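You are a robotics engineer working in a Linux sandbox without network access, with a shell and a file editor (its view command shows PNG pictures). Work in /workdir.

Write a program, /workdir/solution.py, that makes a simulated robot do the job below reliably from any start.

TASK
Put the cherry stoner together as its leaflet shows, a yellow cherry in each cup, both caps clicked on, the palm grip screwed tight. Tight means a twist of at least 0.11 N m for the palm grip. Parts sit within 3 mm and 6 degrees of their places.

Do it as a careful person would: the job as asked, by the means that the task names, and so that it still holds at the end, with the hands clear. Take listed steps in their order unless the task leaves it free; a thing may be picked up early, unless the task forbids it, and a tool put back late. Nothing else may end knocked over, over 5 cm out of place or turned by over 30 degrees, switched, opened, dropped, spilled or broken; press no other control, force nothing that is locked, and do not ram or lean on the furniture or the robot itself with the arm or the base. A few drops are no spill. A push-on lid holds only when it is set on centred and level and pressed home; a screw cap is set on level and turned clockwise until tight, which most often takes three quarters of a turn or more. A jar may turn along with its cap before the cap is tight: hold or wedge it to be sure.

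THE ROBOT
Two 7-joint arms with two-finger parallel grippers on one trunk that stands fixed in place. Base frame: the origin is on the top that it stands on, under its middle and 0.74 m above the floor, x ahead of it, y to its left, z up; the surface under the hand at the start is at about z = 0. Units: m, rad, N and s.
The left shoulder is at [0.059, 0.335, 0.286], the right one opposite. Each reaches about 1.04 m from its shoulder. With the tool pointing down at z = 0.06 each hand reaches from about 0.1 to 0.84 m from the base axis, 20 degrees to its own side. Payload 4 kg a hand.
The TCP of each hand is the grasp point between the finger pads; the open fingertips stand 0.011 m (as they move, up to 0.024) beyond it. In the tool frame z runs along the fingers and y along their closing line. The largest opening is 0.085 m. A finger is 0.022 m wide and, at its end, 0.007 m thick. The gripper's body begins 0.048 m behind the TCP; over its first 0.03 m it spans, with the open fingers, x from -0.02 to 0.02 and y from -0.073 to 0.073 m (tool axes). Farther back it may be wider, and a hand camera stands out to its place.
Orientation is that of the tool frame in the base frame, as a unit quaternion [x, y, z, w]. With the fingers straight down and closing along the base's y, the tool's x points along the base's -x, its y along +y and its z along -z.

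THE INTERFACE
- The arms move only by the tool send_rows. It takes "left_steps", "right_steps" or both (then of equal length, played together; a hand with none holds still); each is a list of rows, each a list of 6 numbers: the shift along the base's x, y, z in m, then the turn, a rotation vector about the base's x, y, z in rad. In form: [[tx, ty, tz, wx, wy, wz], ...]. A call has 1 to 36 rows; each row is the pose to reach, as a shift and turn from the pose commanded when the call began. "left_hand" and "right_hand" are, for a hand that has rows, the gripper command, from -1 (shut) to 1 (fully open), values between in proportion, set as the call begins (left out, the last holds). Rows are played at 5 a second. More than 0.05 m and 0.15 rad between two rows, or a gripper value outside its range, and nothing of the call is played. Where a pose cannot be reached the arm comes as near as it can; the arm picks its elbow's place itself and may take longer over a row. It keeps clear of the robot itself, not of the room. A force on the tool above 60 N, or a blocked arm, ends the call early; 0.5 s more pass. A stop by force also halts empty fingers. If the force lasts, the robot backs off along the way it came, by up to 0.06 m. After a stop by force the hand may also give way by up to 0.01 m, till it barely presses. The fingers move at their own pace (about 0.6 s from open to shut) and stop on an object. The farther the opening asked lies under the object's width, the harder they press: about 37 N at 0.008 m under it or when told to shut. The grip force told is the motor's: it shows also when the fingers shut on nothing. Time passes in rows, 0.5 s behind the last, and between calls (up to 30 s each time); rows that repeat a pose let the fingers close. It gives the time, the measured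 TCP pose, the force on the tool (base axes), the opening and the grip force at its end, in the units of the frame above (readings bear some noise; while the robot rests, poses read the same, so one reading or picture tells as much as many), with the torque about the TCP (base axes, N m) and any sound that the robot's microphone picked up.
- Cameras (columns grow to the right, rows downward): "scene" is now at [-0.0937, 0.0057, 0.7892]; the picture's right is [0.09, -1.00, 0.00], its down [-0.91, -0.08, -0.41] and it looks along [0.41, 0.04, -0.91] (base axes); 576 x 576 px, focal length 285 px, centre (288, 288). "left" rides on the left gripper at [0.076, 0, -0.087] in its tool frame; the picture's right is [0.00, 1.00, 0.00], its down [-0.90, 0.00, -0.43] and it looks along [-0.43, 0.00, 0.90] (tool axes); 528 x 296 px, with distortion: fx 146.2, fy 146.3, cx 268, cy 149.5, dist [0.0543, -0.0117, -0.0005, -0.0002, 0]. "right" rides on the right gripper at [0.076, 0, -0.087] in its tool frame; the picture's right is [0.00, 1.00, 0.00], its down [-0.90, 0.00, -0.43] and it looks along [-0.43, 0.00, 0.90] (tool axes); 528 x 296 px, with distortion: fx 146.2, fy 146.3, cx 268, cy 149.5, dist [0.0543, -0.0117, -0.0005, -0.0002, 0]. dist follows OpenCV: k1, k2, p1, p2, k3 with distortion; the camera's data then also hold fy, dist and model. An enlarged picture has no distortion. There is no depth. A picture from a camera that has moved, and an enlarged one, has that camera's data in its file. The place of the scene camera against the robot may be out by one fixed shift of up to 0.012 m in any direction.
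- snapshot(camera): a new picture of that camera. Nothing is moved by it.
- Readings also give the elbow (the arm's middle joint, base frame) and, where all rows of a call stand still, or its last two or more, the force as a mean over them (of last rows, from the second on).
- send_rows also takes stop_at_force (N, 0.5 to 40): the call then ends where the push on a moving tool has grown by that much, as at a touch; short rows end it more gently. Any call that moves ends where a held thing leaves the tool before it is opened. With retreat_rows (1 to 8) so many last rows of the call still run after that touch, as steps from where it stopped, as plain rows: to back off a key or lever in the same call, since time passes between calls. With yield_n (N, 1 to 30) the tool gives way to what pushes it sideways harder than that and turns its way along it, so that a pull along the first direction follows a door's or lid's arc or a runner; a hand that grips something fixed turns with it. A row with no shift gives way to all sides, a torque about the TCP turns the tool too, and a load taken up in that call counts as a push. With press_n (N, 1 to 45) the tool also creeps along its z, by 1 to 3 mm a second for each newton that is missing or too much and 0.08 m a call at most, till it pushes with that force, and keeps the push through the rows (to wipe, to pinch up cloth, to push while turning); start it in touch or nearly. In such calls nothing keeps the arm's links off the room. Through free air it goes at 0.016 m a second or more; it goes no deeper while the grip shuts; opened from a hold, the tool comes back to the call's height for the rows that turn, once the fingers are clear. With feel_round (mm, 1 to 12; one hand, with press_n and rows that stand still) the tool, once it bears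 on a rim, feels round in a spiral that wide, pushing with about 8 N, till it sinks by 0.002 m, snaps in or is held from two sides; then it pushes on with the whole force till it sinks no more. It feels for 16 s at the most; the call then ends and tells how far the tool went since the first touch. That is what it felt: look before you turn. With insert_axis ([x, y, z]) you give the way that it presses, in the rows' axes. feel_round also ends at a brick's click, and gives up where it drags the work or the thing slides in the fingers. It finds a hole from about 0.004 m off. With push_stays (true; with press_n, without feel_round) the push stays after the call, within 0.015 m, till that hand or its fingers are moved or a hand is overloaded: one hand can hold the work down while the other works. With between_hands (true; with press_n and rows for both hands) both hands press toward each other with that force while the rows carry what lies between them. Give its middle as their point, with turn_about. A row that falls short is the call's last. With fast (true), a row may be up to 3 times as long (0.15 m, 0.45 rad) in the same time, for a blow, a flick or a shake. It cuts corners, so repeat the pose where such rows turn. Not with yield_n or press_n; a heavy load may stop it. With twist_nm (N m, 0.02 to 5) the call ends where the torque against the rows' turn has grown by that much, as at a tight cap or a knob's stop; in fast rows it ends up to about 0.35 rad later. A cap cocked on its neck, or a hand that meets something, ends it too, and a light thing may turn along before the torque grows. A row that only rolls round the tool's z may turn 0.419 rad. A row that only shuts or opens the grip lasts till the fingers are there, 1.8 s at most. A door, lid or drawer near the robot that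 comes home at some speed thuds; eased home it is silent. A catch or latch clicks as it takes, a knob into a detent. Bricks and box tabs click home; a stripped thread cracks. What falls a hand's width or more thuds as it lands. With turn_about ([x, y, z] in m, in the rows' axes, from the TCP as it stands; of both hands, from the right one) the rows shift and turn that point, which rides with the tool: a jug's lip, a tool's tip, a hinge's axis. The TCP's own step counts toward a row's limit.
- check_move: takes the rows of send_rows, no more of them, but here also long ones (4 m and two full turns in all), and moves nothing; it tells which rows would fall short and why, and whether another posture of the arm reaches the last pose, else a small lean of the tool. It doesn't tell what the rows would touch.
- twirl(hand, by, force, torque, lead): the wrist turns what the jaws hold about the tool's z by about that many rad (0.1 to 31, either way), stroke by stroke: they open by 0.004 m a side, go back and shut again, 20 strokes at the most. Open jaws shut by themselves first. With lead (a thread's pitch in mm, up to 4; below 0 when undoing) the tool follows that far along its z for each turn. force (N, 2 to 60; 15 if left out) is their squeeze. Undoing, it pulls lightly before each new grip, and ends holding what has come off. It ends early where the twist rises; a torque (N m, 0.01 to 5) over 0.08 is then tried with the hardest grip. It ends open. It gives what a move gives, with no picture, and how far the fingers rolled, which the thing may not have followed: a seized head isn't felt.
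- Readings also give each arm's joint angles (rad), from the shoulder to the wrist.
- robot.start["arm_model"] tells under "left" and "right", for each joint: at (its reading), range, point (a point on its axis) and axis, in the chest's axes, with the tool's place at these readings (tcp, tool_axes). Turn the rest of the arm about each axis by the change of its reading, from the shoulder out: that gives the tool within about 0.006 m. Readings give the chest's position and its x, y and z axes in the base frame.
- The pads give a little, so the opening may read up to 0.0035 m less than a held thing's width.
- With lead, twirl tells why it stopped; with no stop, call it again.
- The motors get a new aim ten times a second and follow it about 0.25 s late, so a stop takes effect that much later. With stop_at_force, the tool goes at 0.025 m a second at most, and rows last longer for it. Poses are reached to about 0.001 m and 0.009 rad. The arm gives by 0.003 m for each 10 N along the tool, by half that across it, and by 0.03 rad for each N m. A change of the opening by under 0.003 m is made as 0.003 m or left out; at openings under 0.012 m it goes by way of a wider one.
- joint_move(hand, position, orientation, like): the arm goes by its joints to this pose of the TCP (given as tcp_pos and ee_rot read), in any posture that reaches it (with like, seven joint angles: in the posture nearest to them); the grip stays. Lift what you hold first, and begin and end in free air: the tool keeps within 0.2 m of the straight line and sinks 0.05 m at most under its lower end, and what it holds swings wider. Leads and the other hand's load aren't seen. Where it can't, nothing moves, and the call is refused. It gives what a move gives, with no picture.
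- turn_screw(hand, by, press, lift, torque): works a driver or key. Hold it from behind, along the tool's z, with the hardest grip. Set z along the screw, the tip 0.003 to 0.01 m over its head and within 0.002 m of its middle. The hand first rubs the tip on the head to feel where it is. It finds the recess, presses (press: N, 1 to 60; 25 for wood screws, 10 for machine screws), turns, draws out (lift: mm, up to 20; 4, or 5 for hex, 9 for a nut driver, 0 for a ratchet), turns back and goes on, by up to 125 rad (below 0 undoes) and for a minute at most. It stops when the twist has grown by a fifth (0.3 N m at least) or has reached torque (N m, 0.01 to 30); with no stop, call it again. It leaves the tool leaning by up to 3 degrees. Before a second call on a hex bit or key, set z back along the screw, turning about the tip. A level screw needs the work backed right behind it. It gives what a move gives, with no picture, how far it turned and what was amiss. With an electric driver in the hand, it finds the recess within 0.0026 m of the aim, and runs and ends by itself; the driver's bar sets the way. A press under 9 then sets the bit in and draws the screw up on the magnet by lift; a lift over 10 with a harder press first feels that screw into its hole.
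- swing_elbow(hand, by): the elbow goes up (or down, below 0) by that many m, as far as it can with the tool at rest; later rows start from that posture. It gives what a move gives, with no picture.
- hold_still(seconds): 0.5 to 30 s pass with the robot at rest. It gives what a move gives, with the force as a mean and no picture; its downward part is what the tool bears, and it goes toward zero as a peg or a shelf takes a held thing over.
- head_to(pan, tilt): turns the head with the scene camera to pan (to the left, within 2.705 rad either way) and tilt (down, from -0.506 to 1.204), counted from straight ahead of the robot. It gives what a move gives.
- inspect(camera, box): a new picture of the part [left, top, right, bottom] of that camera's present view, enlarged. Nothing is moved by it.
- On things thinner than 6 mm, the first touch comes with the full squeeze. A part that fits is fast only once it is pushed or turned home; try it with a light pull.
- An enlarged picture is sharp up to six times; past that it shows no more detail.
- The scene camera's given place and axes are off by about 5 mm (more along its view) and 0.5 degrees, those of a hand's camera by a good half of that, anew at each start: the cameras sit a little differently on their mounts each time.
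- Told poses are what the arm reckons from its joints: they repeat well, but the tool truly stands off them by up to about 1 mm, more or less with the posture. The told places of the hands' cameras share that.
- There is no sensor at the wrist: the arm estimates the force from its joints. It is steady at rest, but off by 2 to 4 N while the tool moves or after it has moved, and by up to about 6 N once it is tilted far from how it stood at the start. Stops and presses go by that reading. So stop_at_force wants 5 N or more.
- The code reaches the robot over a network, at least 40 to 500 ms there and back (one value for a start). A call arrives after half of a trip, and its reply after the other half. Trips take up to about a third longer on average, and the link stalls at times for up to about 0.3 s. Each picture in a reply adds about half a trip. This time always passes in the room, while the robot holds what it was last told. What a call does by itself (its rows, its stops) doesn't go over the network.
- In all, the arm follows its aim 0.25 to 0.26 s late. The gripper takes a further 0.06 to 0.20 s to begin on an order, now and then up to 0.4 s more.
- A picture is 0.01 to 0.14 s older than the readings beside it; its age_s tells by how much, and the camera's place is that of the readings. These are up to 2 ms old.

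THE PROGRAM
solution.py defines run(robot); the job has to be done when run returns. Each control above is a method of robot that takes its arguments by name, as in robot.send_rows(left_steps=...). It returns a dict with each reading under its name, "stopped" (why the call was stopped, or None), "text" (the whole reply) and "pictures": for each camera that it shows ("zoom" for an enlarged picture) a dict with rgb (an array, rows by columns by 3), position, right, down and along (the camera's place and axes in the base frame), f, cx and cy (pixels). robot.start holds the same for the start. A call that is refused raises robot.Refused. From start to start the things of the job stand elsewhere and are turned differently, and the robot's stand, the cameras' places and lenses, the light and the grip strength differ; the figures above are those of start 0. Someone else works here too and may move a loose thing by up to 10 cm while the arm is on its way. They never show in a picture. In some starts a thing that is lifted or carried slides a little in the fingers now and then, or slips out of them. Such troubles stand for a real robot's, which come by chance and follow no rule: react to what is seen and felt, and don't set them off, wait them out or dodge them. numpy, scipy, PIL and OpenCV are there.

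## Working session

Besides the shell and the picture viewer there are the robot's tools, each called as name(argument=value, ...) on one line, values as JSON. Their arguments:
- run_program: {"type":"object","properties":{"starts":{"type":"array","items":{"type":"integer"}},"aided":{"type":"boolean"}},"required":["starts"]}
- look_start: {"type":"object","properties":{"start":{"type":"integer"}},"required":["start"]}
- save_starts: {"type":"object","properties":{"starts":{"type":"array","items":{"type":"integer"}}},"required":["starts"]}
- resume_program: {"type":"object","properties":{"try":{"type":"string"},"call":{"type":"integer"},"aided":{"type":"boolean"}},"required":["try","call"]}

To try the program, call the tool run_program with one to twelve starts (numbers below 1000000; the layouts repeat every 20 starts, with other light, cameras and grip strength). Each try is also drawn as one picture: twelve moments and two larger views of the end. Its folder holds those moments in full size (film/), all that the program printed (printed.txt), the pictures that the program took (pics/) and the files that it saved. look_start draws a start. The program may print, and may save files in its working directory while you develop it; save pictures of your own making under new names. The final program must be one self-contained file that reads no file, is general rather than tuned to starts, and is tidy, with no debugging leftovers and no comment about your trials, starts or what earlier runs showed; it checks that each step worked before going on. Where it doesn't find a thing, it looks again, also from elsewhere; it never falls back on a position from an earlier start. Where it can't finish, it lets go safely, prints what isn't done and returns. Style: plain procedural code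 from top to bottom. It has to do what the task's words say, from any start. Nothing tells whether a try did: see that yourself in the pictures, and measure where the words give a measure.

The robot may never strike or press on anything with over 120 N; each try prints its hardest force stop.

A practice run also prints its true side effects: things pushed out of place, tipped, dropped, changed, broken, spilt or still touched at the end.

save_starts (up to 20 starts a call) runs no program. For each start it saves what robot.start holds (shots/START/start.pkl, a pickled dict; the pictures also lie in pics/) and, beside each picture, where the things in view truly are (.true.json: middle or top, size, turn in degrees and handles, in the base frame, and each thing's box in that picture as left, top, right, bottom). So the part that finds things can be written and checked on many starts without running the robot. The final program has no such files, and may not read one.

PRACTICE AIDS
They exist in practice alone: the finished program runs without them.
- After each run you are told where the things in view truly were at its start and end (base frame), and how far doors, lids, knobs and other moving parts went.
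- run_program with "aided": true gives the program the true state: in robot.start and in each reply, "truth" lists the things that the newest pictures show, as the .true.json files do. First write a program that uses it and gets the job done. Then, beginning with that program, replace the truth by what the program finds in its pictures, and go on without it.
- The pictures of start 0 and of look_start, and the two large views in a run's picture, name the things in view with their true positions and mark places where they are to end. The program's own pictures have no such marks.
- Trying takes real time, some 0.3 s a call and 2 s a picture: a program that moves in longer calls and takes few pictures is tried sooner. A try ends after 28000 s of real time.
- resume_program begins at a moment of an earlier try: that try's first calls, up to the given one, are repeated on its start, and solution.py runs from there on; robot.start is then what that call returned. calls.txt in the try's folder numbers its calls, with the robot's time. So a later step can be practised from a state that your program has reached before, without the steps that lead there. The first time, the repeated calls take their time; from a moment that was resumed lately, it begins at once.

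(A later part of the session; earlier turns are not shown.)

```bash
cd /workdir; ls; wc -l src/*.py; cat src/10_head.py src/20_arm.py src/25_shapes.py src/27_parts.py
```

```text
__pycache__
build.sh
crop.py
dev
lay.py
mont.py
pics
pk.py
runs
shots
solution.py
src
start0
   86 src/10_head.py
  177 src/20_arm.py
   52 src/25_shapes.py
   82 src/27_parts.py
  176 src/30_pictures.py
  232 src/40_finding.py
  200 src/50_planning.py
  129 src/60_looking.py
  168 src/70_handling.py
   79 src/80_job.py
 1381 total
"""Puts the cherry stoner together: tray, cup plate, cherries, springs, punch bar, caps, palm grip.

Lengths are in metres and poses are 4x4 matrices in the robot's base frame. A part's own frame has
its origin in the middle of its underside, z up and, for a long part, x along it.
"""
import copy
import itertools
from types import SimpleNamespace

import cv2
import numpy as np
from scipy import ndimage
from scipy.optimize import least_squares
from scipy.spatial import ConvexHull
from scipy.spatial.transform import Rotation

HANDS = ("left", "right")
SIDE = {"left": 1, "right": -1}
OTHER = {"left": "right", "right": "left"}
UP = np.array([0.0, 0.0, 1.0])

# The arms: shoulder of the left one, link lengths, joint limits, and the hand camera's mount.
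SHOULDER = np.array([0.06, 0.33, 0.286])
UPPER_ARM, FOREARM, WRIST_TO_TCP = 0.421, 0.3144, 0.3095
JOINT_LIMITS = np.array([3.054, 2.199, 3.054, 2.531, 3.054, 2.042, 3.054])
CAMERA_IN_TOOL = np.array([[0.0, -0.9021, -0.4315, 0.076],
                           [1.0, 0.0, 0.0, 0.0],
                           [0.0, -0.4315, 0.9021, -0.087],
                           [0.0, 0.0, 0.0, 1.0]])

# What the program knows at any moment.
S = SimpleNamespace()


class Setback(Exception):
    """A step did not work out; the caller may try it again."""


# ---------------------------------------------------------------- poses

def shift(x=0.0, y=0.0, z=0.0):
    pose = np.eye(4)
    pose[:3, 3] = x, y, z
    return pose


def turn(x=0.0, y=0.0, z=0.0):
    """The pose that turns by a rotation vector."""
    pose = np.eye(4)
    pose[:3, :3] = cv2.Rodrigues(np.array([x, y, z], float))[0]
    return pose


def flat_pose(x, y, z=0.0, yaw=0.0):
    return shift(x, y, z) @ turn(z=yaw)


def tool_pose(place, yaw=0.0, lean=0.0):
    """Fingers down; at yaw 0 the camera faces the robot, and a positive lean raises it."""
    return shift(*place) @ turn(z=yaw) @ turn(y=np.pi + lean)


def inverse(pose):
    return np.linalg.inv(pose)


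def apply(pose, points):
    return np.asarray(points, float) @ pose[:3, :3].T + pose[:3, 3]


def rotation_between(first, second):
    return Rotation.from_matrix(second[:3, :3] @ first[:3, :3].T).as_rotvec()


def distance(first, second):
    return np.linalg.norm(first[:3, 3] - second[:3, 3])


def yaw_of(pose):
    return np.arctan2(pose[1, 0], pose[0, 0])


def unit(vectors):
    return vectors / np.maximum(np.linalg.norm(vectors, axis=-1, keepdims=True), 1e-12)


# ---------------------------------------------------------------- kinematics

def zyz_angles(frames):
    return (np.arctan2(frames[..., 1, 2], frames[..., 0, 2]),
            np.arccos(np.clip(frames[..., 2, 2], -1, 1)),
            np.arctan2(frames[..., 2, 1], -frames[..., 2, 0]))


def postures(hand, poses, swivel=0.35):
    """Approximate joint angles for tool poses, with the elbow swung outward from straight up."""
    mirror = np.diag([1.0, SIDE[hand], 1.0, 1.0])
    poses = mirror @ np.asarray(poses) @ mirror
    span = poses[..., :3, 3] - WRIST_TO_TCP * poses[..., :3, 2] - SHOULDER
    length = np.linalg.norm(span, axis=-1, keepdims=True)
    along = span / length
    outward = unit(np.cross(UP, along))
    height = np.cos(swivel) * np.cross(along, outward) + np.sin(swivel) * outward
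    cosine = np.clip((UPPER_ARM**2 + length**2 - FOREARM**2) / (2 * UPPER_ARM * length), -1, 1)
    upper = cosine * along + np.sqrt(1 - cosine**2) * height
    fore = unit(span - UPPER_ARM * upper)
    hinge = np.cross(height, along)
    q1, q2, q3 = zyz_angles(np.stack([np.cross(hinge, upper), hinge, upper], -1))
    q4 = np.arccos(np.clip((upper * fore).sum(-1), -1, 1))
    wrist = np.stack([np.cross(hinge, fore), hinge, fore], -2) @ poses[..., :3, :3]
    q5, q6, q7 = zyz_angles(wrist)
    return np.stack([-q1, q2, q3, q4, q5, q6, (q7 + 2 * np.pi) % (2 * np.pi) - np.pi], -1)


def strain(hand, poses):
    """How awkward tool poses are for an arm: 0 when easy, infinite when out of reach."""
    angles = postures(hand, poses)
    room = JOINT_LIMITS - np.abs(angles)
    room[..., [0, 2]] = 1.0
    room[..., 3] = np.minimum(room[..., 3] + 0.02, angles[..., 3] - 0.45)
    room[..., 6] -= 0.25
    cost = (np.clip(1 - room / 0.45, 0, None)**2).sum(-1)
    return np.where(room.min(-1) > 0.04, cost, np.inf)


def shoulder_place(hand):
    return SHOULDER[:2] * [1, SIDE[hand]]


def glide(hand, first, second, fine=1):
    """Poses a row apart from one pose to the next.

    The tool rolls the way that the wrist has room for, and a long move bends round the shoulder.
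    """
    axis = np.cross(first[:3, 2], second[:3, 2])
    swing = unit(axis) * np.arctan2(np.linalg.norm(axis), first[:3, 2] @ second[:3, 2])
    roll = yaw_of(inverse(turn(*swing) @ first) @ second)
    far = distance(first, second) > 0.15
    if abs(roll) > 0.8 or far:
        here = distance(first, tool(hand)) < 0.005 and np.linalg.norm(rotation_between(first, tool(hand))) < 0.05
        begin = joints(hand)[6] if here else postures(hand, first)[6]
        wanted = SIDE[hand] * (postures(hand, second)[6] - begin)
        roll += 2 * np.pi * np.round((wanted - roll) / (2 * np.pi))
    line = np.linspace(first[:3, 3], second[:3, 3], 21)
    if far:
        spokes = line[:, :2] - shoulder_place(hand)
        radii = np.linalg.norm(spokes, axis=1, keepdims=True)
        line[:, :2] += unit(spokes) * np.clip(min(radii[0, 0], radii[-1, 0], 0.44) - radii, 0, None)
    length = 20 * np.linalg.norm(np.diff(line, axis=0), axis=1).max()
    count = fine * int(np.ceil(max(length / 0.047, np.hypot(roll, np.linalg.norm(swing)) / 0.14, 1)))
    poses = []
    for part in np.arange(1, count + 1) / count:
        pose = turn(*swing * part) @ first @ turn(z=roll * part)
        pose[:3, 3] = [np.interp(20 * part, range(21), line[:, axis]) for axis in range(3)]
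        poses.append(pose)
    return poses


def trace(hand, stops):
    return [pose for pair in zip(stops, stops[1:]) for pose in glide(hand, *pair)]


# ---------------------------------------------------------------- moving

def command(name, **arguments):
    reply = getattr(S.robot, name)(**arguments)
    if "left_tcp_pos" in reply:
        S.reading = reply
    return reply


def tool(hand):
    pose = shift(*S.reading[hand + "_tcp_pos"])
    pose[:3, :3] = Rotation.from_quat(S.reading[hand + "_ee_rot"]).as_matrix()
    return pose


def joints(hand):
    return np.array(S.reading[hand + "_joint angles"])


def opening(hand):
    return S.reading[hand + "_finger_gap"]


def tip_depth(gap):
    """How far the fingertips stand beyond the TCP."""
    return 0.024 - 0.013 * ((gap - 0.01) / 0.075)**2


def rows_for(hand, poses):
    aim = S.aim[hand]
    return [np.r_[pose[:3, 3] - aim[:3, 3], rotation_between(aim, pose)].tolist() for pose in poses]


def forget_aim(hand):
    """The commanded pose is not told; after a stop it is taken from the readings again."""
    S.aim[hand], S.aim_count[hand] = tool(hand), 1


def settle_aim(hand, pose):
    """Averages the readings of free moves into the commanded pose."""
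    if distance(pose, tool(hand)) > 0.002:
        forget_aim(hand)
        return
    S.aim_count[hand] += 1
    share = 1 / S.aim_count[hand]
    aim = turn(*share * rotation_between(pose, tool(hand))) @ pose
    aim[:3, 3] = pose[:3, 3] + share * (tool(hand)[:3, 3] - pose[:3, 3])
    S.aim[hand] = aim


def play(paths, gap=None, **options):
    """Plays a list of poses for each given hand; tells whether all of them arrived."""
    count = max(len(poses) for poses in paths.values())
    paths = {hand: poses + poses[-1:] * (count - len(poses)) for hand, poses in paths.items()}
    for begin in range(0, count, 36):
        arguments = {hand + "_steps": rows_for(hand, poses[begin:begin + 36]) for hand, poses in paths.items()}
        if gap is not None:
            arguments.update({hand + "_hand": float(np.clip(gap / 0.0425 - 1, -1, 1)) for hand in paths})
        reply = command("send_rows", **arguments, **options)
        short = any("out of reach" in key for key in reply)
        for hand, poses in paths.items():
            if short or reply["stopped"] or "press_n" in options:
                forget_aim(hand)
            else:
                settle_aim(hand, poses[begin:begin + 36][-1])
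        if short or reply["stopped"]:
            return False
    return True


def move(hand, *stops, **options):
    return play({hand: trace(hand, [S.aim[hand], *stops])}, **options)


def set_gap(hand, gap):
    play({hand: [S.aim[hand]]}, gap=gap)


def arm_follows(hand, stops):
    """Asks the robot whether the arm can go through these poses from where it is."""
    poses = trace(hand, [S.aim[hand], *stops])
    poses = poses[::-1][::len(poses) // 36 + 1][::-1]
    try:
        reply = command("check_move", **{hand + "_steps": rows_for(hand, poses)})
    except S.robot.Refused:
        return False
    return not any("would fall short" in key for key in reply)


def jump(hand, pose):
    """Goes by the joints to a pose high above the table, into the arm's usual posture."""
    try:
        command("joint_move", hand=hand, position=pose[:3, 3].tolist(),
                orientation=Rotation.from_matrix(pose[:3, :3]).as_quat().tolist(),
                like=postures(hand, pose).tolist())
    except S.robot.Refused:
        return False
    forget_aim(hand)
    return distance(pose, tool(hand)) < 0.005


# ---------------------------------------------------------------- shapes

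def block(x, y, z):
    """The corners of a box, from its spans in mm."""
    return np.array(list(itertools.product(x, y, z))) / 1000


def ring(radius, z, x=0.0, count=24):
    angles = np.arange(count) * 2 * np.pi / count
    return np.column_stack([x + radius * np.cos(angles), radius * np.sin(angles), np.full(count, z)]) / 1000


def rod(radius, z, x=0.0):
    return np.vstack([ring(radius, height, x) for height in z])


def ball(radius):
    return np.vstack([ring(radius * np.sin(angle), radius * (1 - np.cos(angle)))
                      for angle in np.linspace(0, np.pi, 13)])


def limb(first, second, radius):
    """A rod between two points of the base frame."""
    along = unit(second - first)
    across = unit(np.cross(along, [0.9, 0.3, 0.1]))
    circle = ring(1000 * radius, 0, count=12) @ [across, np.cross(along, across), along]
    return np.vstack([first + circle, second + circle])


def gripper_blocks(gap):
    """The gripper and the wrist, in the tool frame."""
    half, tip = 500 * gap, 1000 * tip_depth(gap)
    fingers = [block((-wide, wide), (side * half, side * (half + thick)), (back, tip - front))
               for wide, thick, front, back in ((11, 7, 0, tip - 38), (11, 13.5, 6.5, tip - 40),
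                                                (14, 22, 35, tip - 46), (18, 35, 43, -50))
               for side in (-1, 1)]
    return fingers + [block((-20, 20), (-75, 75), (-103, -48)), block((-47, 47), (-47, 47), (-350, -103)),
                      block((-56, -30), (-16, 16), (-125, -84)), block((55, 100), (-22, 22), (-125, -84)),
                      block((0, 88), (-46, 46), (-220, -125))]


TRUNK = [rod(50, (0, 95)), block((-35, 75), (-26, 26), (93, 119)), block((-45, 22), (-24, 24), (119, 500))]
TRUNK += [rod(50, (0, 340)) + [SHOULDER[0], side * SHOULDER[1], 0] for side in (-1, 1)]


def arm_pieces(hand):
    """An arm as it stands now, without its gripper."""
    elbow = np.array(S.reading[hand + "_elbow"])
    wrist = apply(tool(hand), [0, 0, -WRIST_TO_TCP])
    return [limb(SHOULDER * [1, SIDE[hand], 1], elbow, 0.075), limb(elbow, wrist, 0.06)]


# ---------------------------------------------------------------- the things on the table

PARTS = {"tray": 1, "plate": 1, "bar": 1, "palm grip": 1, "cap": 2, "cherry": 6, "spring": 2}
POSTS = (-115, 115)
CUPS = (-80, -48, -16, 16, 48, 80)
PUNCHES = [rod(2.5, (0, 30), x) for x in CUPS]
GRIP_HEAD = np.vstack([ring(11, 15), rod(20, (18.5, 27)), ring(16, 31), ring(8, 34)])

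# Each kind of thing as convex pieces.
SOLIDS = {
    "base": [block((-135, 135), (-45, 45), (0, 17))]
    + [rod(radius, span, x) for x in POSTS for radius, span in ((9.5, (17, 44)), (4, (44, 136)))]
    + [block((end * 55, end * 101), (-28, 28), (17, 23)) for end in (-1, 1)],
    "tray": [block((-97, 97), (-24, 24), (0, 24))],
    "plate": [block((-130, 130), (-19, 19), (0, 10))],
    "cherry": [ball(12)],
    "spring": [rod(7, (0, 56))],
    "bar": [block((-130, 130), (-12, 12), (30, 42)), rod(3, (42, 54))] + PUNCHES,
    "cap": [rod(9, (0, 20))],
    "palm grip": [GRIP_HEAD, rod(11, (0, 15))],
    "cherry holder": [block((-75, 75), (-50, 50), (0, 13))],
    "spring holder": [block((-50, 50), (-25, 25), (0, 12))] + [rod(4, (12, 32), x) for x in (-20, 20)],
    "bar holder": [block((-110, 110), (-22, 22), (0, 4))]
    + [block((end * 94, end * 108), (-22, 22), (4, 46)) for end in (-1, 1)],
    "hidden bar holder": [block((-150, 150), (-22, 22), (0, 4))]
    + [block((end * 55, end * 150), (-22, 22), (4, 46)) for end in (-1, 1)],
    "leaflet": [np.vstack([block((-210, 210), (4, -188), (0,)), block((-210, 210), (-92,), (265,))])],
}


def sight(kind, look, least, faces, holes=(), rest=np.eye(4), turns=0, floors=(0.0,), pinch=None):
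    """How a kind of thing shows in one of its resting poses, and how it is taken from there.

    The outlines of its faces and holes are matched against the look of its material, and count from the
    least merit on. It is sought through so many half turns, on floors of the given heights. The pinch
    gives, in mm, the width, the height at which it is held, how far the tips reach below that, and the
    places along it where it may be held, best first.
    """
    return SimpleNamespace(kind=kind, look=look, least=least, faces=faces, holes=list(holes), rest=rest,
                           turns=turns, floors=floors, pinch=pinch, upright=rest[2, 2] > 0.5)


RAISED = (0.0, 0.011)
ALONG = (0, 8, -8, 16, -16, 26, -26)
SIGHTS = [
    sight("base", "grey", 1.25, [block((-135, 135), (-45, 45), (14.5,))], turns=1),
    sight("leaflet", "white", 0.8, [block((-210, 210), (-4, 4), (0,))], turns=1),
    sight("cherry holder", "beech", 0.85, [block((-75, 75), (-50, 50), (13,))], turns=1),
    sight("spring holder", "beech", 0.85, [block((-50, 50), (-25, 25), (12,))], turns=1),
    sight("bar holder", "beech", 0.65, [block((-108, 108), (-22, 22), (4,))], turns=1),
    sight("tray", "red", 0.9, SOLIDS["tray"], turns=1, pinch=(48, 14, 8, ALONG)),
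    sight("plate", "white", 1.1, [block((-130, 130), (-19, 19), (10,))],
          [ring(7.7, 10, x) for x in CUPS] + [ring(4.5, 10, x) for x in POSTS], turns=1, pinch=(38, 6, 4, ALONG)),
    sight("bar", "grey", 1.0, [block((-130, 130), (-12, 12), (42,))], [ring(4.7, 42, x) for x in POSTS],
          turns=1, floors=(0.01,), pinch=(24, 36, 8, ALONG)),
    sight("bar", "grey", 0.8, [block((-130, 130), (12,), (30, 42))] + PUNCHES,
          rest=shift(0, 0.036, 0.012) @ turn(x=np.pi / 2), turns=2, floors=(0.0, 0.01), pinch=(12, 12, 7, (32, -32))),
    sight("palm grip", "black", 1.1, [GRIP_HEAD], floors=RAISED, pinch=(40, 23, 7, (0,))),
    sight("cap", "red", 0.85, SOLIDS["cap"], floors=RAISED, pinch=(18, 13, 7, (0,))),
    sight("cherry", "fruit", 0.8, SOLIDS["cherry"], floors=RAISED, pinch=(24, 12, 6, (0,))),
    sight("spring", "wire", 0.9, SOLIDS["spring"], floors=RAISED, pinch=(14, 45, 12, (0,))),
    sight("spring", "wire", 0.95, SOLIDS["spring"], rest=shift(-0.028, 0, 0.007) @ turn(y=np.pi / 2), turns=1,
          floors=RAISED, pinch=(14, 7, 5, (15,))),
]
UPRIGHT = {seen.kind: seen for seen in SIGHTS if seen.upright}


def step(kind, x, z, entry, rest=0, force=8):
    """A part's seat on the base (mm), and how it gets there.

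    The entry is how far above the seat it first meets what guides it. It is brought down to the rest
    height above the seat, or until it pushes with the force.
    """
    return SimpleNamespace(kind=kind, seat=shift(x / 1000, 0, z / 1000), entry=entry / 1000, rest=rest / 1000,
                           force=force)


STEPS = ([step("tray", 0, 17, 6), step("plate", 0, 44, 92)] + [step("cherry", x, 51, 3, 1) for x in CUPS]
         + [step("spring", x, 54, 82) for x in POSTS] + [step("bar", 0, 80, 26)]
         + [step("cap", x, 123, 13, -6, 18) for x in POSTS] + [step("palm grip", 0, 122, 12, 3, 5)])
```

```bash
cd /workdir; cat src/30_pictures.py src/40_finding.py
```

```text
# ---------------------------------------------------------------- pictures

PIXELS_A_METRE = 2000


def camera_frame(data):
    pose = shift(*data["position"])
    pose[:3, :3] = Rotation.from_matrix(np.column_stack([data["right"], data["down"], data["along"]])).as_matrix()
    return pose


def camera_pose(picture):
    return picture.told @ S.mount[picture.camera]


def project(picture, points):
    local = apply(inverse(camera_pose(picture)), points)
    return local[..., :2] / np.maximum(local[..., 2:], 0.005) * picture.f + picture.centre


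def paint(picture, pieces, grow=0):
    """Marks the pixels that these convex pieces cover."""
    mask = np.zeros(picture.rgb.shape[:2], np.uint8)
    for piece in pieces:
        if apply(inverse(camera_pose(picture)), piece)[:, 2].min() > 0.005:
            cv2.fillConvexPoly(mask, cv2.convexHull(project(picture, piece).round().astype(np.int32)), 1)
    return cv2.dilate(mask, np.ones((2 * grow + 1, 2 * grow + 1), np.uint8)) > 0


def develop(picture, robot_pieces):
    """Adds where the robot is not in the way, and brightness and tints as against the wooden top."""
    picture.clear = ~paint(picture, robot_pieces, 4)
    red, green, blue = cv2.split(np.log(cv2.GaussianBlur(picture.rgb.astype(np.float32), (0, 0), 0.8) + 12))
    tints = np.dstack([green, red - green, green - blue])
    wood = picture.clear & (np.abs(tints - [4.9, 0.27, 0.6]) < [0.8, 0.17, 0.3]).all(-1)
    if wood.mean() > 0.05:
        S.wood[picture.camera] = np.median(tints[wood][::7], axis=0)
    picture.wood = S.wood[picture.camera]
    picture.tints = (tints - picture.wood).astype(np.float32)
    picture.look = None
    return picture


def enlarge(camera, box):
    data = command("inspect", camera=camera, box=[int(edge) for edge in box])["pictures"]["zoom"]
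    picture = SimpleNamespace(camera=camera, rgb=np.asarray(data["rgb"]), told=camera_frame(data), f=data["f"],
                              centre=np.array([data["cx"], data["cy"]]) - 0.5)
    pieces = list(TRUNK)
    for hand in HANDS:
        pieces += arm_pieces(hand) + [apply(tool(hand), piece) for piece in gripper_blocks(opening(hand))]
    return develop(picture, pieces)


def photograph(camera, points):
    """A list with one enlarged picture that takes in these points, or none if they are out of view."""
    lens = S.lens[camera]
    told = camera_frame(lens) if camera == "scene" else tool(camera) @ CAMERA_IN_TOOL
    local = apply(inverse(told @ S.mount[camera]), points)
    rays = np.clip(local[:, :2] / np.maximum(local[:, 2:], 0.01), -1.6, 1.6)
    square = (rays**2).sum(1, keepdims=True)
    k1, k2 = lens.get("dist", (0, 0))[:2]
    pixels = rays * (1 + k1 * square + k2 * square**2) * lens["f"] + [lens["cx"], lens["cy"]]
    size = np.array(np.shape(lens["rgb"])[1::-1])
    low, high = np.clip(pixels.min(0), 0, size), np.clip(pixels.max(0) + 1, 0, size)
    if (high - low).min() < 8:
        return []
    span = size * min(1, max(*(high - low) / size, lens["f"] / (PIXELS_A_METRE * max(local[:, 2].mean(), 0.1))))
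    low = np.clip((low + high - span) / 2, 0, size - span)
    return [enlarge(camera, [*low, *low + span])]


def without(pictures, things):
    """The pictures with these things blanked out."""
    pieces = [apply(thing.pose, piece) for thing in things for piece in SOLIDS[thing.kind]]
    pictures = [copy.copy(picture) for picture in pictures]
    for picture in pictures:
        picture.clear = picture.clear & ~paint(picture, pieces, 3)
    return pictures


def grid(low, high, step):
    """A patch of the table: rows run along x, columns along y."""
    low = np.asarray(low[:2], float)
    return SimpleNamespace(low=low, step=step, shape=tuple(((high[:2] - low) / step).astype(int) + 1))


def from_above(picture, image, area, height):
    """What an image holds where the points of a level patch appear in it; 0 outside of it."""
    view = inverse(camera_pose(picture))[:3] @ np.array(
        [[0, area.step, area.low[0]], [area.step, 0, area.low[1]], [0, 0, height], [0, 0, 1]])
    lens = np.array([[picture.f, 0, picture.centre[0]], [0, picture.f, picture.centre[1]], [0, 0, 1]])
    return cv2.warpPerspective(image.astype(np.float32), lens @ view, area.shape[::-1],
                               flags=cv2.INTER_LINEAR | cv2.WARP_INVERSE_MAP)


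def ramp(values, zero, one):
    return np.clip((values - zero) / (one - zero), 0, 1)


# ---------------------------------------------------------------- calibration on the wood grain

def grain_map(pictures, area):
    """The table's grain as seen from one place, and where it is bare wood."""
    grain, bare = np.zeros(area.shape, np.float32), np.zeros(area.shape, bool)
    for picture in pictures:
        wood = picture.clear & (np.abs(picture.tints) < [0.8, 0.1, 0.2]).all(-1)
        light = from_above(picture, picture.tints @ [2, 0, -1], area, 0)
        detail = cv2.GaussianBlur(light, (0, 0), 0.9) - cv2.GaussianBlur(light, (0, 0), 2.6)
        good = (from_above(picture, wood, area, 0) > 0.99) & (np.abs(detail) < 0.09)
        good = cv2.erode(good.astype(np.uint8), np.ones((9, 9), np.uint8)) > 0
        grain[good] = detail[good]
        bare |= good
    return grain, cv2.blur(bare.astype(np.float32), (36, 36)) > 0.93


def match_grain(first, second, area, reach):
    """Pairs of table points that show the same grain in two maps, with a weight matrix for each."""
    half = 18
    both = first[1] & second[1]
    edge = half + reach
    pairs = []
    for i, j in itertools.product(*(range(edge, size - edge, 28) for size in area.shape)):
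        if not both[i, j]:
            continue
        score = cv2.matchTemplate(second[0][i - edge:i + edge, j - edge:j + edge],
                                  first[0][i - half:i + half, j - half:j + half], cv2.TM_CCOEFF_NORMED)
        k, m = np.unravel_index(score.argmax(), score.shape)
        if score[k, m] < 0.55 or not (0 < k < 2 * reach and 0 < m < 2 * reach):
            continue
        top = score[k - 1:k + 2, m - 1:m + 2].astype(float)
        skew = (top[0, 2] + top[2, 0] - top[0, 0] - top[2, 2]) / 4
        sharpness = np.array([[top[:, 1] @ [-1, 2, -1], skew], [skew, top[1] @ [-1, 2, -1]]])
        if np.linalg.eigvalsh(sharpness)[0] > 0.001:
            peak = np.linalg.solve(sharpness, [top[2, 1] - top[0, 1], top[1, 2] - top[1, 0]]) / 2
            spots = np.array([[i, j], [i + k - reach, j + m - reach] + peak]) * area.step + area.low
            pairs.append((*spots, np.linalg.cholesky(np.linalg.inv(np.linalg.inv(sharpness) / 20 + np.eye(2)))))
    return [np.array(column) for column in zip(*pairs)]


def calibrate(views, area):
    """Corrects how the three cameras sit, so that all views agree on the grain."""
    cameras = list(S.mount)
    spread = np.array([[0.012] * 3 + [0.01] * 3 if camera == "scene" else [0.003] * 3 + [0.005] * 3
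                       for camera in cameras]).ravel()

    def mounts(values):
        return {camera: shift(*six[:3]) @ turn(*six[3:]) for camera, six in zip(cameras, values.reshape(-1, 6))}

    def rays(view, spots):
        return apply(inverse(camera_pose(view[0])), np.column_stack([spots, np.zeros(len(spots))]))

    def landing(view, directions, mount):
        pose = view[0].told @ mount[view[0].camera]
        directions = directions @ pose[:3, :3].T
        return pose[:2, 3] - directions[:, :2] * pose[2, 3] / directions[:, 2:]

    def misfit(values, links):
        mount = mounts(values)
        gaps = [np.einsum("ni,nij->nj", landing(a, rays_a, mount) - landing(b, rays_b, mount), weights).ravel()
                for a, rays_a, b, rays_b, weights in links]
        return np.concatenate([1000 * gap for gap in gaps] + [values / spread])

    values = np.zeros(len(spread))
    for reach in (30, 6, 3):
        maps = [grain_map(view, area) for view in views]
        links = []
        for (a, map_a), (b, map_b) in itertools.combinations(zip(views, maps), 2):
            pairs = match_grain(map_a, map_b, area, reach)
            if pairs:
                links.append((a, rays(a, pairs[0]), b, rays(b, pairs[1]), pairs[2]))
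        result = least_squares(misfit, values, args=(links,), loss="soft_l1", f_scale=0.3, x_scale=0.001, max_nfev=30)
        values = result.x
        S.mount = mounts(values)
    return np.median(np.abs(result.fun)), len(result.fun) // 2


# ---------------------------------------------------------------- finding things

def likeness(picture, look):
    """How much each pixel looks like a material, from 0 to 1."""
    if look != picture.look:
        light, red, yellow = cv2.split(picture.tints)
        colour = 1 + (red + 0.5 * yellow) / float(picture.wood[1] + 0.5 * picture.wood[2])
        grey = ramp(colour, 0.85, 0.3)
        hue = red - 0.45 * yellow
        scarlet = ramp(hue, 0.3, 0.9)
        if look == "red":
            image = scarlet
        elif look == "grey":
            image = grey * ramp(light, -1.2, -0.7)
        elif look == "white":
            image = grey * ramp(light, -0.4, 0.25)
        elif look == "black":
            image = np.maximum(ramp(light, -0.45, -1.2) * (1 - scarlet), grey * ramp(light, 0.2, -0.6))
        elif look == "fruit":
            image = ramp(light + 2.9 * red + 0.8 * yellow, 0.15, 0.65) * (1 - scarlet)
        elif look == "wire":
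            green = np.ascontiguousarray(picture.rgb[..., 1])
            fine = np.abs(np.log((green + 12.0) / (cv2.medianBlur(green, 9) + 12.0)))
            image = ramp(cv2.blur(np.minimum(fine, 0.3), (5, 5)), 0.04, 0.13) * ramp(cv2.blur(colour, (5, 5)), 1.1, 0.8)
            image = cv2.morphologyEx(image, cv2.MORPH_OPEN, np.ones((5, 5), np.uint8))
        elif look == "beech":
            image = ramp(cv2.blur(hue, (3, 3)), -0.02, 0.06) * ramp(hue, 0.2, 0.12) * (1 - grey)
        else:
            image = np.maximum(ramp(np.abs(hue), 0.15, 0.25), ramp(colour, 1.3, 1.5))
            image = np.maximum(image, ramp(light, -0.9, -1.2))
        picture.look, picture.likeness = look, image.astype(np.float32)
    return picture.likeness


def agreed(pictures, look, area, height):
    """The likeness over a level patch, averaged over the pictures that see it."""
    total = sum(from_above(picture, likeness(picture, look) * picture.clear, area, height) for picture in pictures)
    return total / (0.2 + sum(from_above(picture, picture.clear, area, height) for picture in pictures))


def template(faces, step):
    """A filter that answers to these faces, seen from above, standing out from their surroundings."""
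    half = int(np.linalg.norm(np.vstack(faces)[:, :2], axis=1).max() / step) + 6
    mask = np.zeros((2 * half + 1, 2 * half + 1), np.uint8)
    for face in faces:
        corners = (16 * (face[:, 1::-1] / step + half)).round().astype(np.int32)
        cv2.fillConvexPoly(mask, cv2.convexHull(corners), 1, shift=4)
    gaps = cv2.distanceTransform(1 - mask, cv2.DIST_L2, 3)
    margin = (gaps > 1.5) & (gaps < 4.5)
    return (mask / mask.sum() - 1.4 * margin / margin.sum()).astype(np.float32)


def propose(seen, pictures, area):
    """Likely poses of a thing within a patch of the table, each with its score."""
    levels = {}
    for face in seen.faces:
        face = apply(seen.rest, face)
        for offset in (-0.02, 0, 0.02) if np.ptp(face[:, 2]) > 0.05 else (0,):
            levels.setdefault(round(face[:, 2].mean() + offset, 3), []).append(face)
    steps = int(seen.turns * max(8, np.abs(seen.faces[0]).max() / 0.0025))
    best, choice = np.zeros(area.shape, np.float32), np.zeros(area.shape + (2,))
    for floor in seen.floors:
        maps = {height: agreed(pictures, seen.look, area, floor + height) for height in levels}
        for yaw in np.linspace(0, seen.turns * np.pi, max(steps, 1), endpoint=False):
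            score = np.mean([cv2.filter2D(maps[height], -1,
                                          template([apply(turn(z=yaw), face) for face in faces], area.step))
                             for height, faces in levels.items()], axis=0)
            choice[score > best] = floor, yaw
            best = np.maximum(best, score)
    return [(best[i, j], flat_pose(*area.low + area.step * np.array([i, j]), *choice[i, j]) @ seen.rest)
            for i, j in np.argwhere((best == ndimage.maximum_filter(best, 9)) & (best > 0.08))]


def rim(picture, piece, spacing):
    """Points along the outline that a convex piece shows in a picture, and the way outward at each."""
    eye = camera_pose(picture)
    order = cv2.convexHull(project(picture, piece).astype(np.float32), returnPoints=False)[:, 0]
    corners = piece[np.r_[order, order[0]]]
    sides = np.diff(corners, axis=0)
    lengths = np.linalg.norm(np.cross(sides, unit(corners[1:] - eye[:3, 3])), axis=1) + 1e-9
    ends = np.cumsum(lengths)
    steps = np.arange(spacing / 2, ends[-1], spacing)
    side = np.searchsorted(ends, steps)
    points = corners[side + 1] - sides[side] * ((ends[side] - steps) / lengths[side])[:, None]
    normals = unit(np.cross(sides[side], points - eye[:3, 3]))
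    return points, normals * np.sign((normals * (points - piece.mean(0))).sum(1, keepdims=True))


def sample(picture, image, points):
    pixels = np.clip(project(picture, points), -1e4, 1e4).astype(np.float32)
    return cv2.remap(image, pixels, None, cv2.INTER_LINEAR)


def edges(picture, seen, pose, reach):
    """Looks across a thing's expected outline for the true one.

    Gives the outline's points, their outward normals, how far out the edge lies, and its strength.
    """
    eye = camera_pose(picture)
    rims = []
    for index, piece in enumerate(seen.faces + seen.holes):
        piece = apply(pose, piece)
        if apply(inverse(eye), piece)[:, 2].min() > 0.005:
            points, normals = rim(picture, piece, 0.002)
            rims.append(np.hstack([points, normals if index < len(seen.faces) else -normals]))
    rims = np.vstack(rims + [np.zeros((1, 6))])
    rims = rims[sample(picture, picture.clear.view(np.uint8), rims[None, :, :3])[0] > 0]
    if len(rims) < 4:
        return np.zeros((0, 8))
    points, normals = rims[:, None, :3], rims[:, None, 3:]
    pixel = np.linalg.norm(points - eye[:3, 3], axis=2, keepdims=True) / picture.f
    offsets = np.linspace(-reach, reach, 25)
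    inner, outer = (points + normals * (offsets[:, None] + way * np.maximum(1.2 * pixel, reach / 12))
                    for way in (-1, 1))
    strength = np.linalg.norm(sample(picture, picture.tints, inner) - sample(picture, picture.tints, outer), axis=2)
    strength = 0.3 * np.tanh(strength / 0.3)
    image = likeness(picture, seen.look)
    strength += np.maximum(sample(picture, image, inner) - sample(picture, image, outer), -0.1)
    strength *= np.exp(-0.5 * (offsets / reach)**2) * (sample(picture, picture.clear.view(np.uint8), outer) > 0)
    top = strength.max(1, keepdims=True)
    peak = offsets[strength.argmax(1)][:, None]
    weights = np.maximum(strength - 0.6 * top, 1e-9) * (np.abs(offsets - peak) < reach / 3)
    return np.column_stack([rims, weights @ offsets / weights.sum(1), np.maximum(top[:, 0], 0)])


def fit(seen, pose, pictures, frame, spread, reaches=(0.006, 0.004, 0.003, 0.002, 0.002)):
    """Shifts and turns a pose about a frame until the thing's outline lies on the edges in the pictures.

    The spread tells how far it may be off along and about each axis of the frame. Also tells how
    much of the outline was found from each place of view, best first.
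    """
    spread = np.r_[np.maximum(spread, 1e-6), 0.0005]
    values = np.zeros(7)
    start = inverse(frame) @ pose
    for reach in reaches:
        found = [edges(picture, seen, pose, reach) for picture in pictures]
        eyes = np.vstack([np.tile(picture.told[:3, 3], (len(part), 1)) for picture, part in zip(pictures, found)])
        points, normals, offsets, strengths = np.split(np.vstack(found), [3, 6, 7], axis=1)
        slopes = np.hstack([normals @ frame[:3, :3], np.cross(points - frame[:3, 3], normals) @ frame[:3, :3],
                            np.ones_like(offsets)])
        wanted = offsets[:, 0] + slopes[:, :6] @ values[:6]
        trust = ramp(strengths[:, 0], 0.05, 0.4) / (5 * (0.0003 + 0.0007 * np.linalg.norm(points - eyes, axis=1))**2)
        for _ in range(4):
            weights = trust / (1 + ((wanted - slopes @ values) / (reach / 4))**2)
            values = np.linalg.solve(slopes.T * weights @ slopes + np.diag(spread**-2), slopes.T * weights @ wanted)
        pose = frame @ shift(*values[:3]) @ turn(*values[3:6]) @ start
    hits = (np.abs(wanted - slopes @ values) < 0.001) * ramp(strengths[:, 0], 0.15, 0.5)
    views = np.unique(eyes.round(2), axis=0, return_inverse=True)[1].ravel()
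    shares = np.bincount(views, hits, 1) / (np.bincount(views, minlength=1) + 8)
    return pose, (np.sort(shares)[-3:].mean() + hits.sum() / (len(hits) + 8)) / 2


def boxes_round(pieces):
    """The middles and half sizes of the boxes round these pieces."""
    lows, highs = np.array([(piece.min(0), piece.max(0)) for piece in pieces]).transpose(1, 0, 2)
    return (lows + highs) / 2, (highs - lows) / 2


def least_gap(boxes, points):
    """How near the points come to the boxes; below 0 inside."""
    excess = np.abs(points.T[:, None] - boxes[0].T[..., None]) - boxes[1].T[..., None]
    deepest = excess.max(0).min()
    return deepest if deepest < 0 else np.sqrt((np.maximum(excess, 0)**2).sum(0).min())


def middle(thing):
    return apply(thing.pose, SOLIDS[thing.kind][0].mean(0))


def taken(points, things):
    """Whether any of these points lies within one of the things, or among the clutter."""
    return (any(least_gap(boxes_round(SOLIDS[thing.kind]), apply(inverse(thing.pose), points)) < 0
                for thing in things)
            or np.any(np.linalg.norm(S.clutter - points.mean(0)[:2], axis=1) < 0.012))


def core(kind, pose):
    """Points well inside a thing."""
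    piece = apply(pose, SOLIDS[kind][0])
    return np.vstack([piece.mean(0), 0.4 * piece.mean(0) + 0.6 * piece])


def floor_under(place, known):
    """The height of the flat top that lies under a point."""
    tops = [apply(thing.pose, SOLIDS[thing.kind][0])[:, 2].max() for thing in known
            if thing.kind in ("base", "plate", "cherry holder", "spring holder")
            and least_gap(boxes_round(SOLIDS[thing.kind][:1]), apply(inverse(thing.pose), [place]) * [1, 1, 0]) < 0.001]
    return max([top for top in tops if top < place[2]], default=0.0)


def pin_down(seen, pose, pictures, known):
    """A thing with its pose refined from a rough one, and with how well it matches the pictures."""
    thing = SimpleNamespace(kind=seen.kind, seen=seen, pose=pose, step=None)
    spin = 0.1 * (seen.turns > 0)
    tilt = 0.03 * (seen.kind in ("plate", "bar"))
    thing.pose, thing.match = fit(seen, pose, pictures, shift(*middle(thing)), [0.005] * 3 + [tilt, tilt, spin])
    upright = thing.pose @ inverse(seen.rest)
    floor = floor_under(middle(thing), known)
    level = flat_pose(*upright[:2, 3], floor, yaw_of(upright)) @ seen.rest
    corners = SOLIDS[seen.kind][0]
    if not tilt or np.abs(apply(level, corners) - apply(thing.pose, corners)).max() < 0.004:
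        sink = 0.002 * (seen.kind == "cherry" and floor > 0)
        thing.pose, thing.match = fit(seen, level, pictures, shift(*middle(thing)), [0.005, 0.005, sink, 0, 0, spin],
                                 (0.004, 0.002, 0.002))
    return thing


def search(kind, count, pictures, area, known):
    """Up to so many things of a kind that the pictures show within a patch, besides the known ones."""
    candidates = []
    for seen in SIGHTS:
        if seen.kind == kind:
            proposals = sorted(propose(seen, pictures, area), key=lambda proposal: -proposal[0])
            free = (proposal for proposal in proposals if not taken(core(kind, proposal[1]), known))
            for score, pose in itertools.islice(free, count + 4):
                candidates.append(pin_down(seen, pose, pictures, known))
                candidates[-1].merit = candidates[-1].match + score
    found = []
    for thing in sorted(candidates, key=lambda thing: -thing.merit):
        if thing.merit > thing.seen.least and len(found) < count and not taken(core(kind, thing.pose), known + found):
            found.append(thing)
    return found


def find_clutter(pictures, area, known):
    """Spots where something else stands that is tall and not of wood."""
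    pictures = without(pictures, known)
    solid = np.min([agreed(pictures, "gaudy", area, height) for height in (0.02, 0.045, 0.07)], axis=0)
    solid = ndimage.binary_dilation(ndimage.binary_erosion(solid > 0.7, iterations=4), iterations=9)
    return np.argwhere(solid[::5, ::5]) * 5 * area.step + area.low
```

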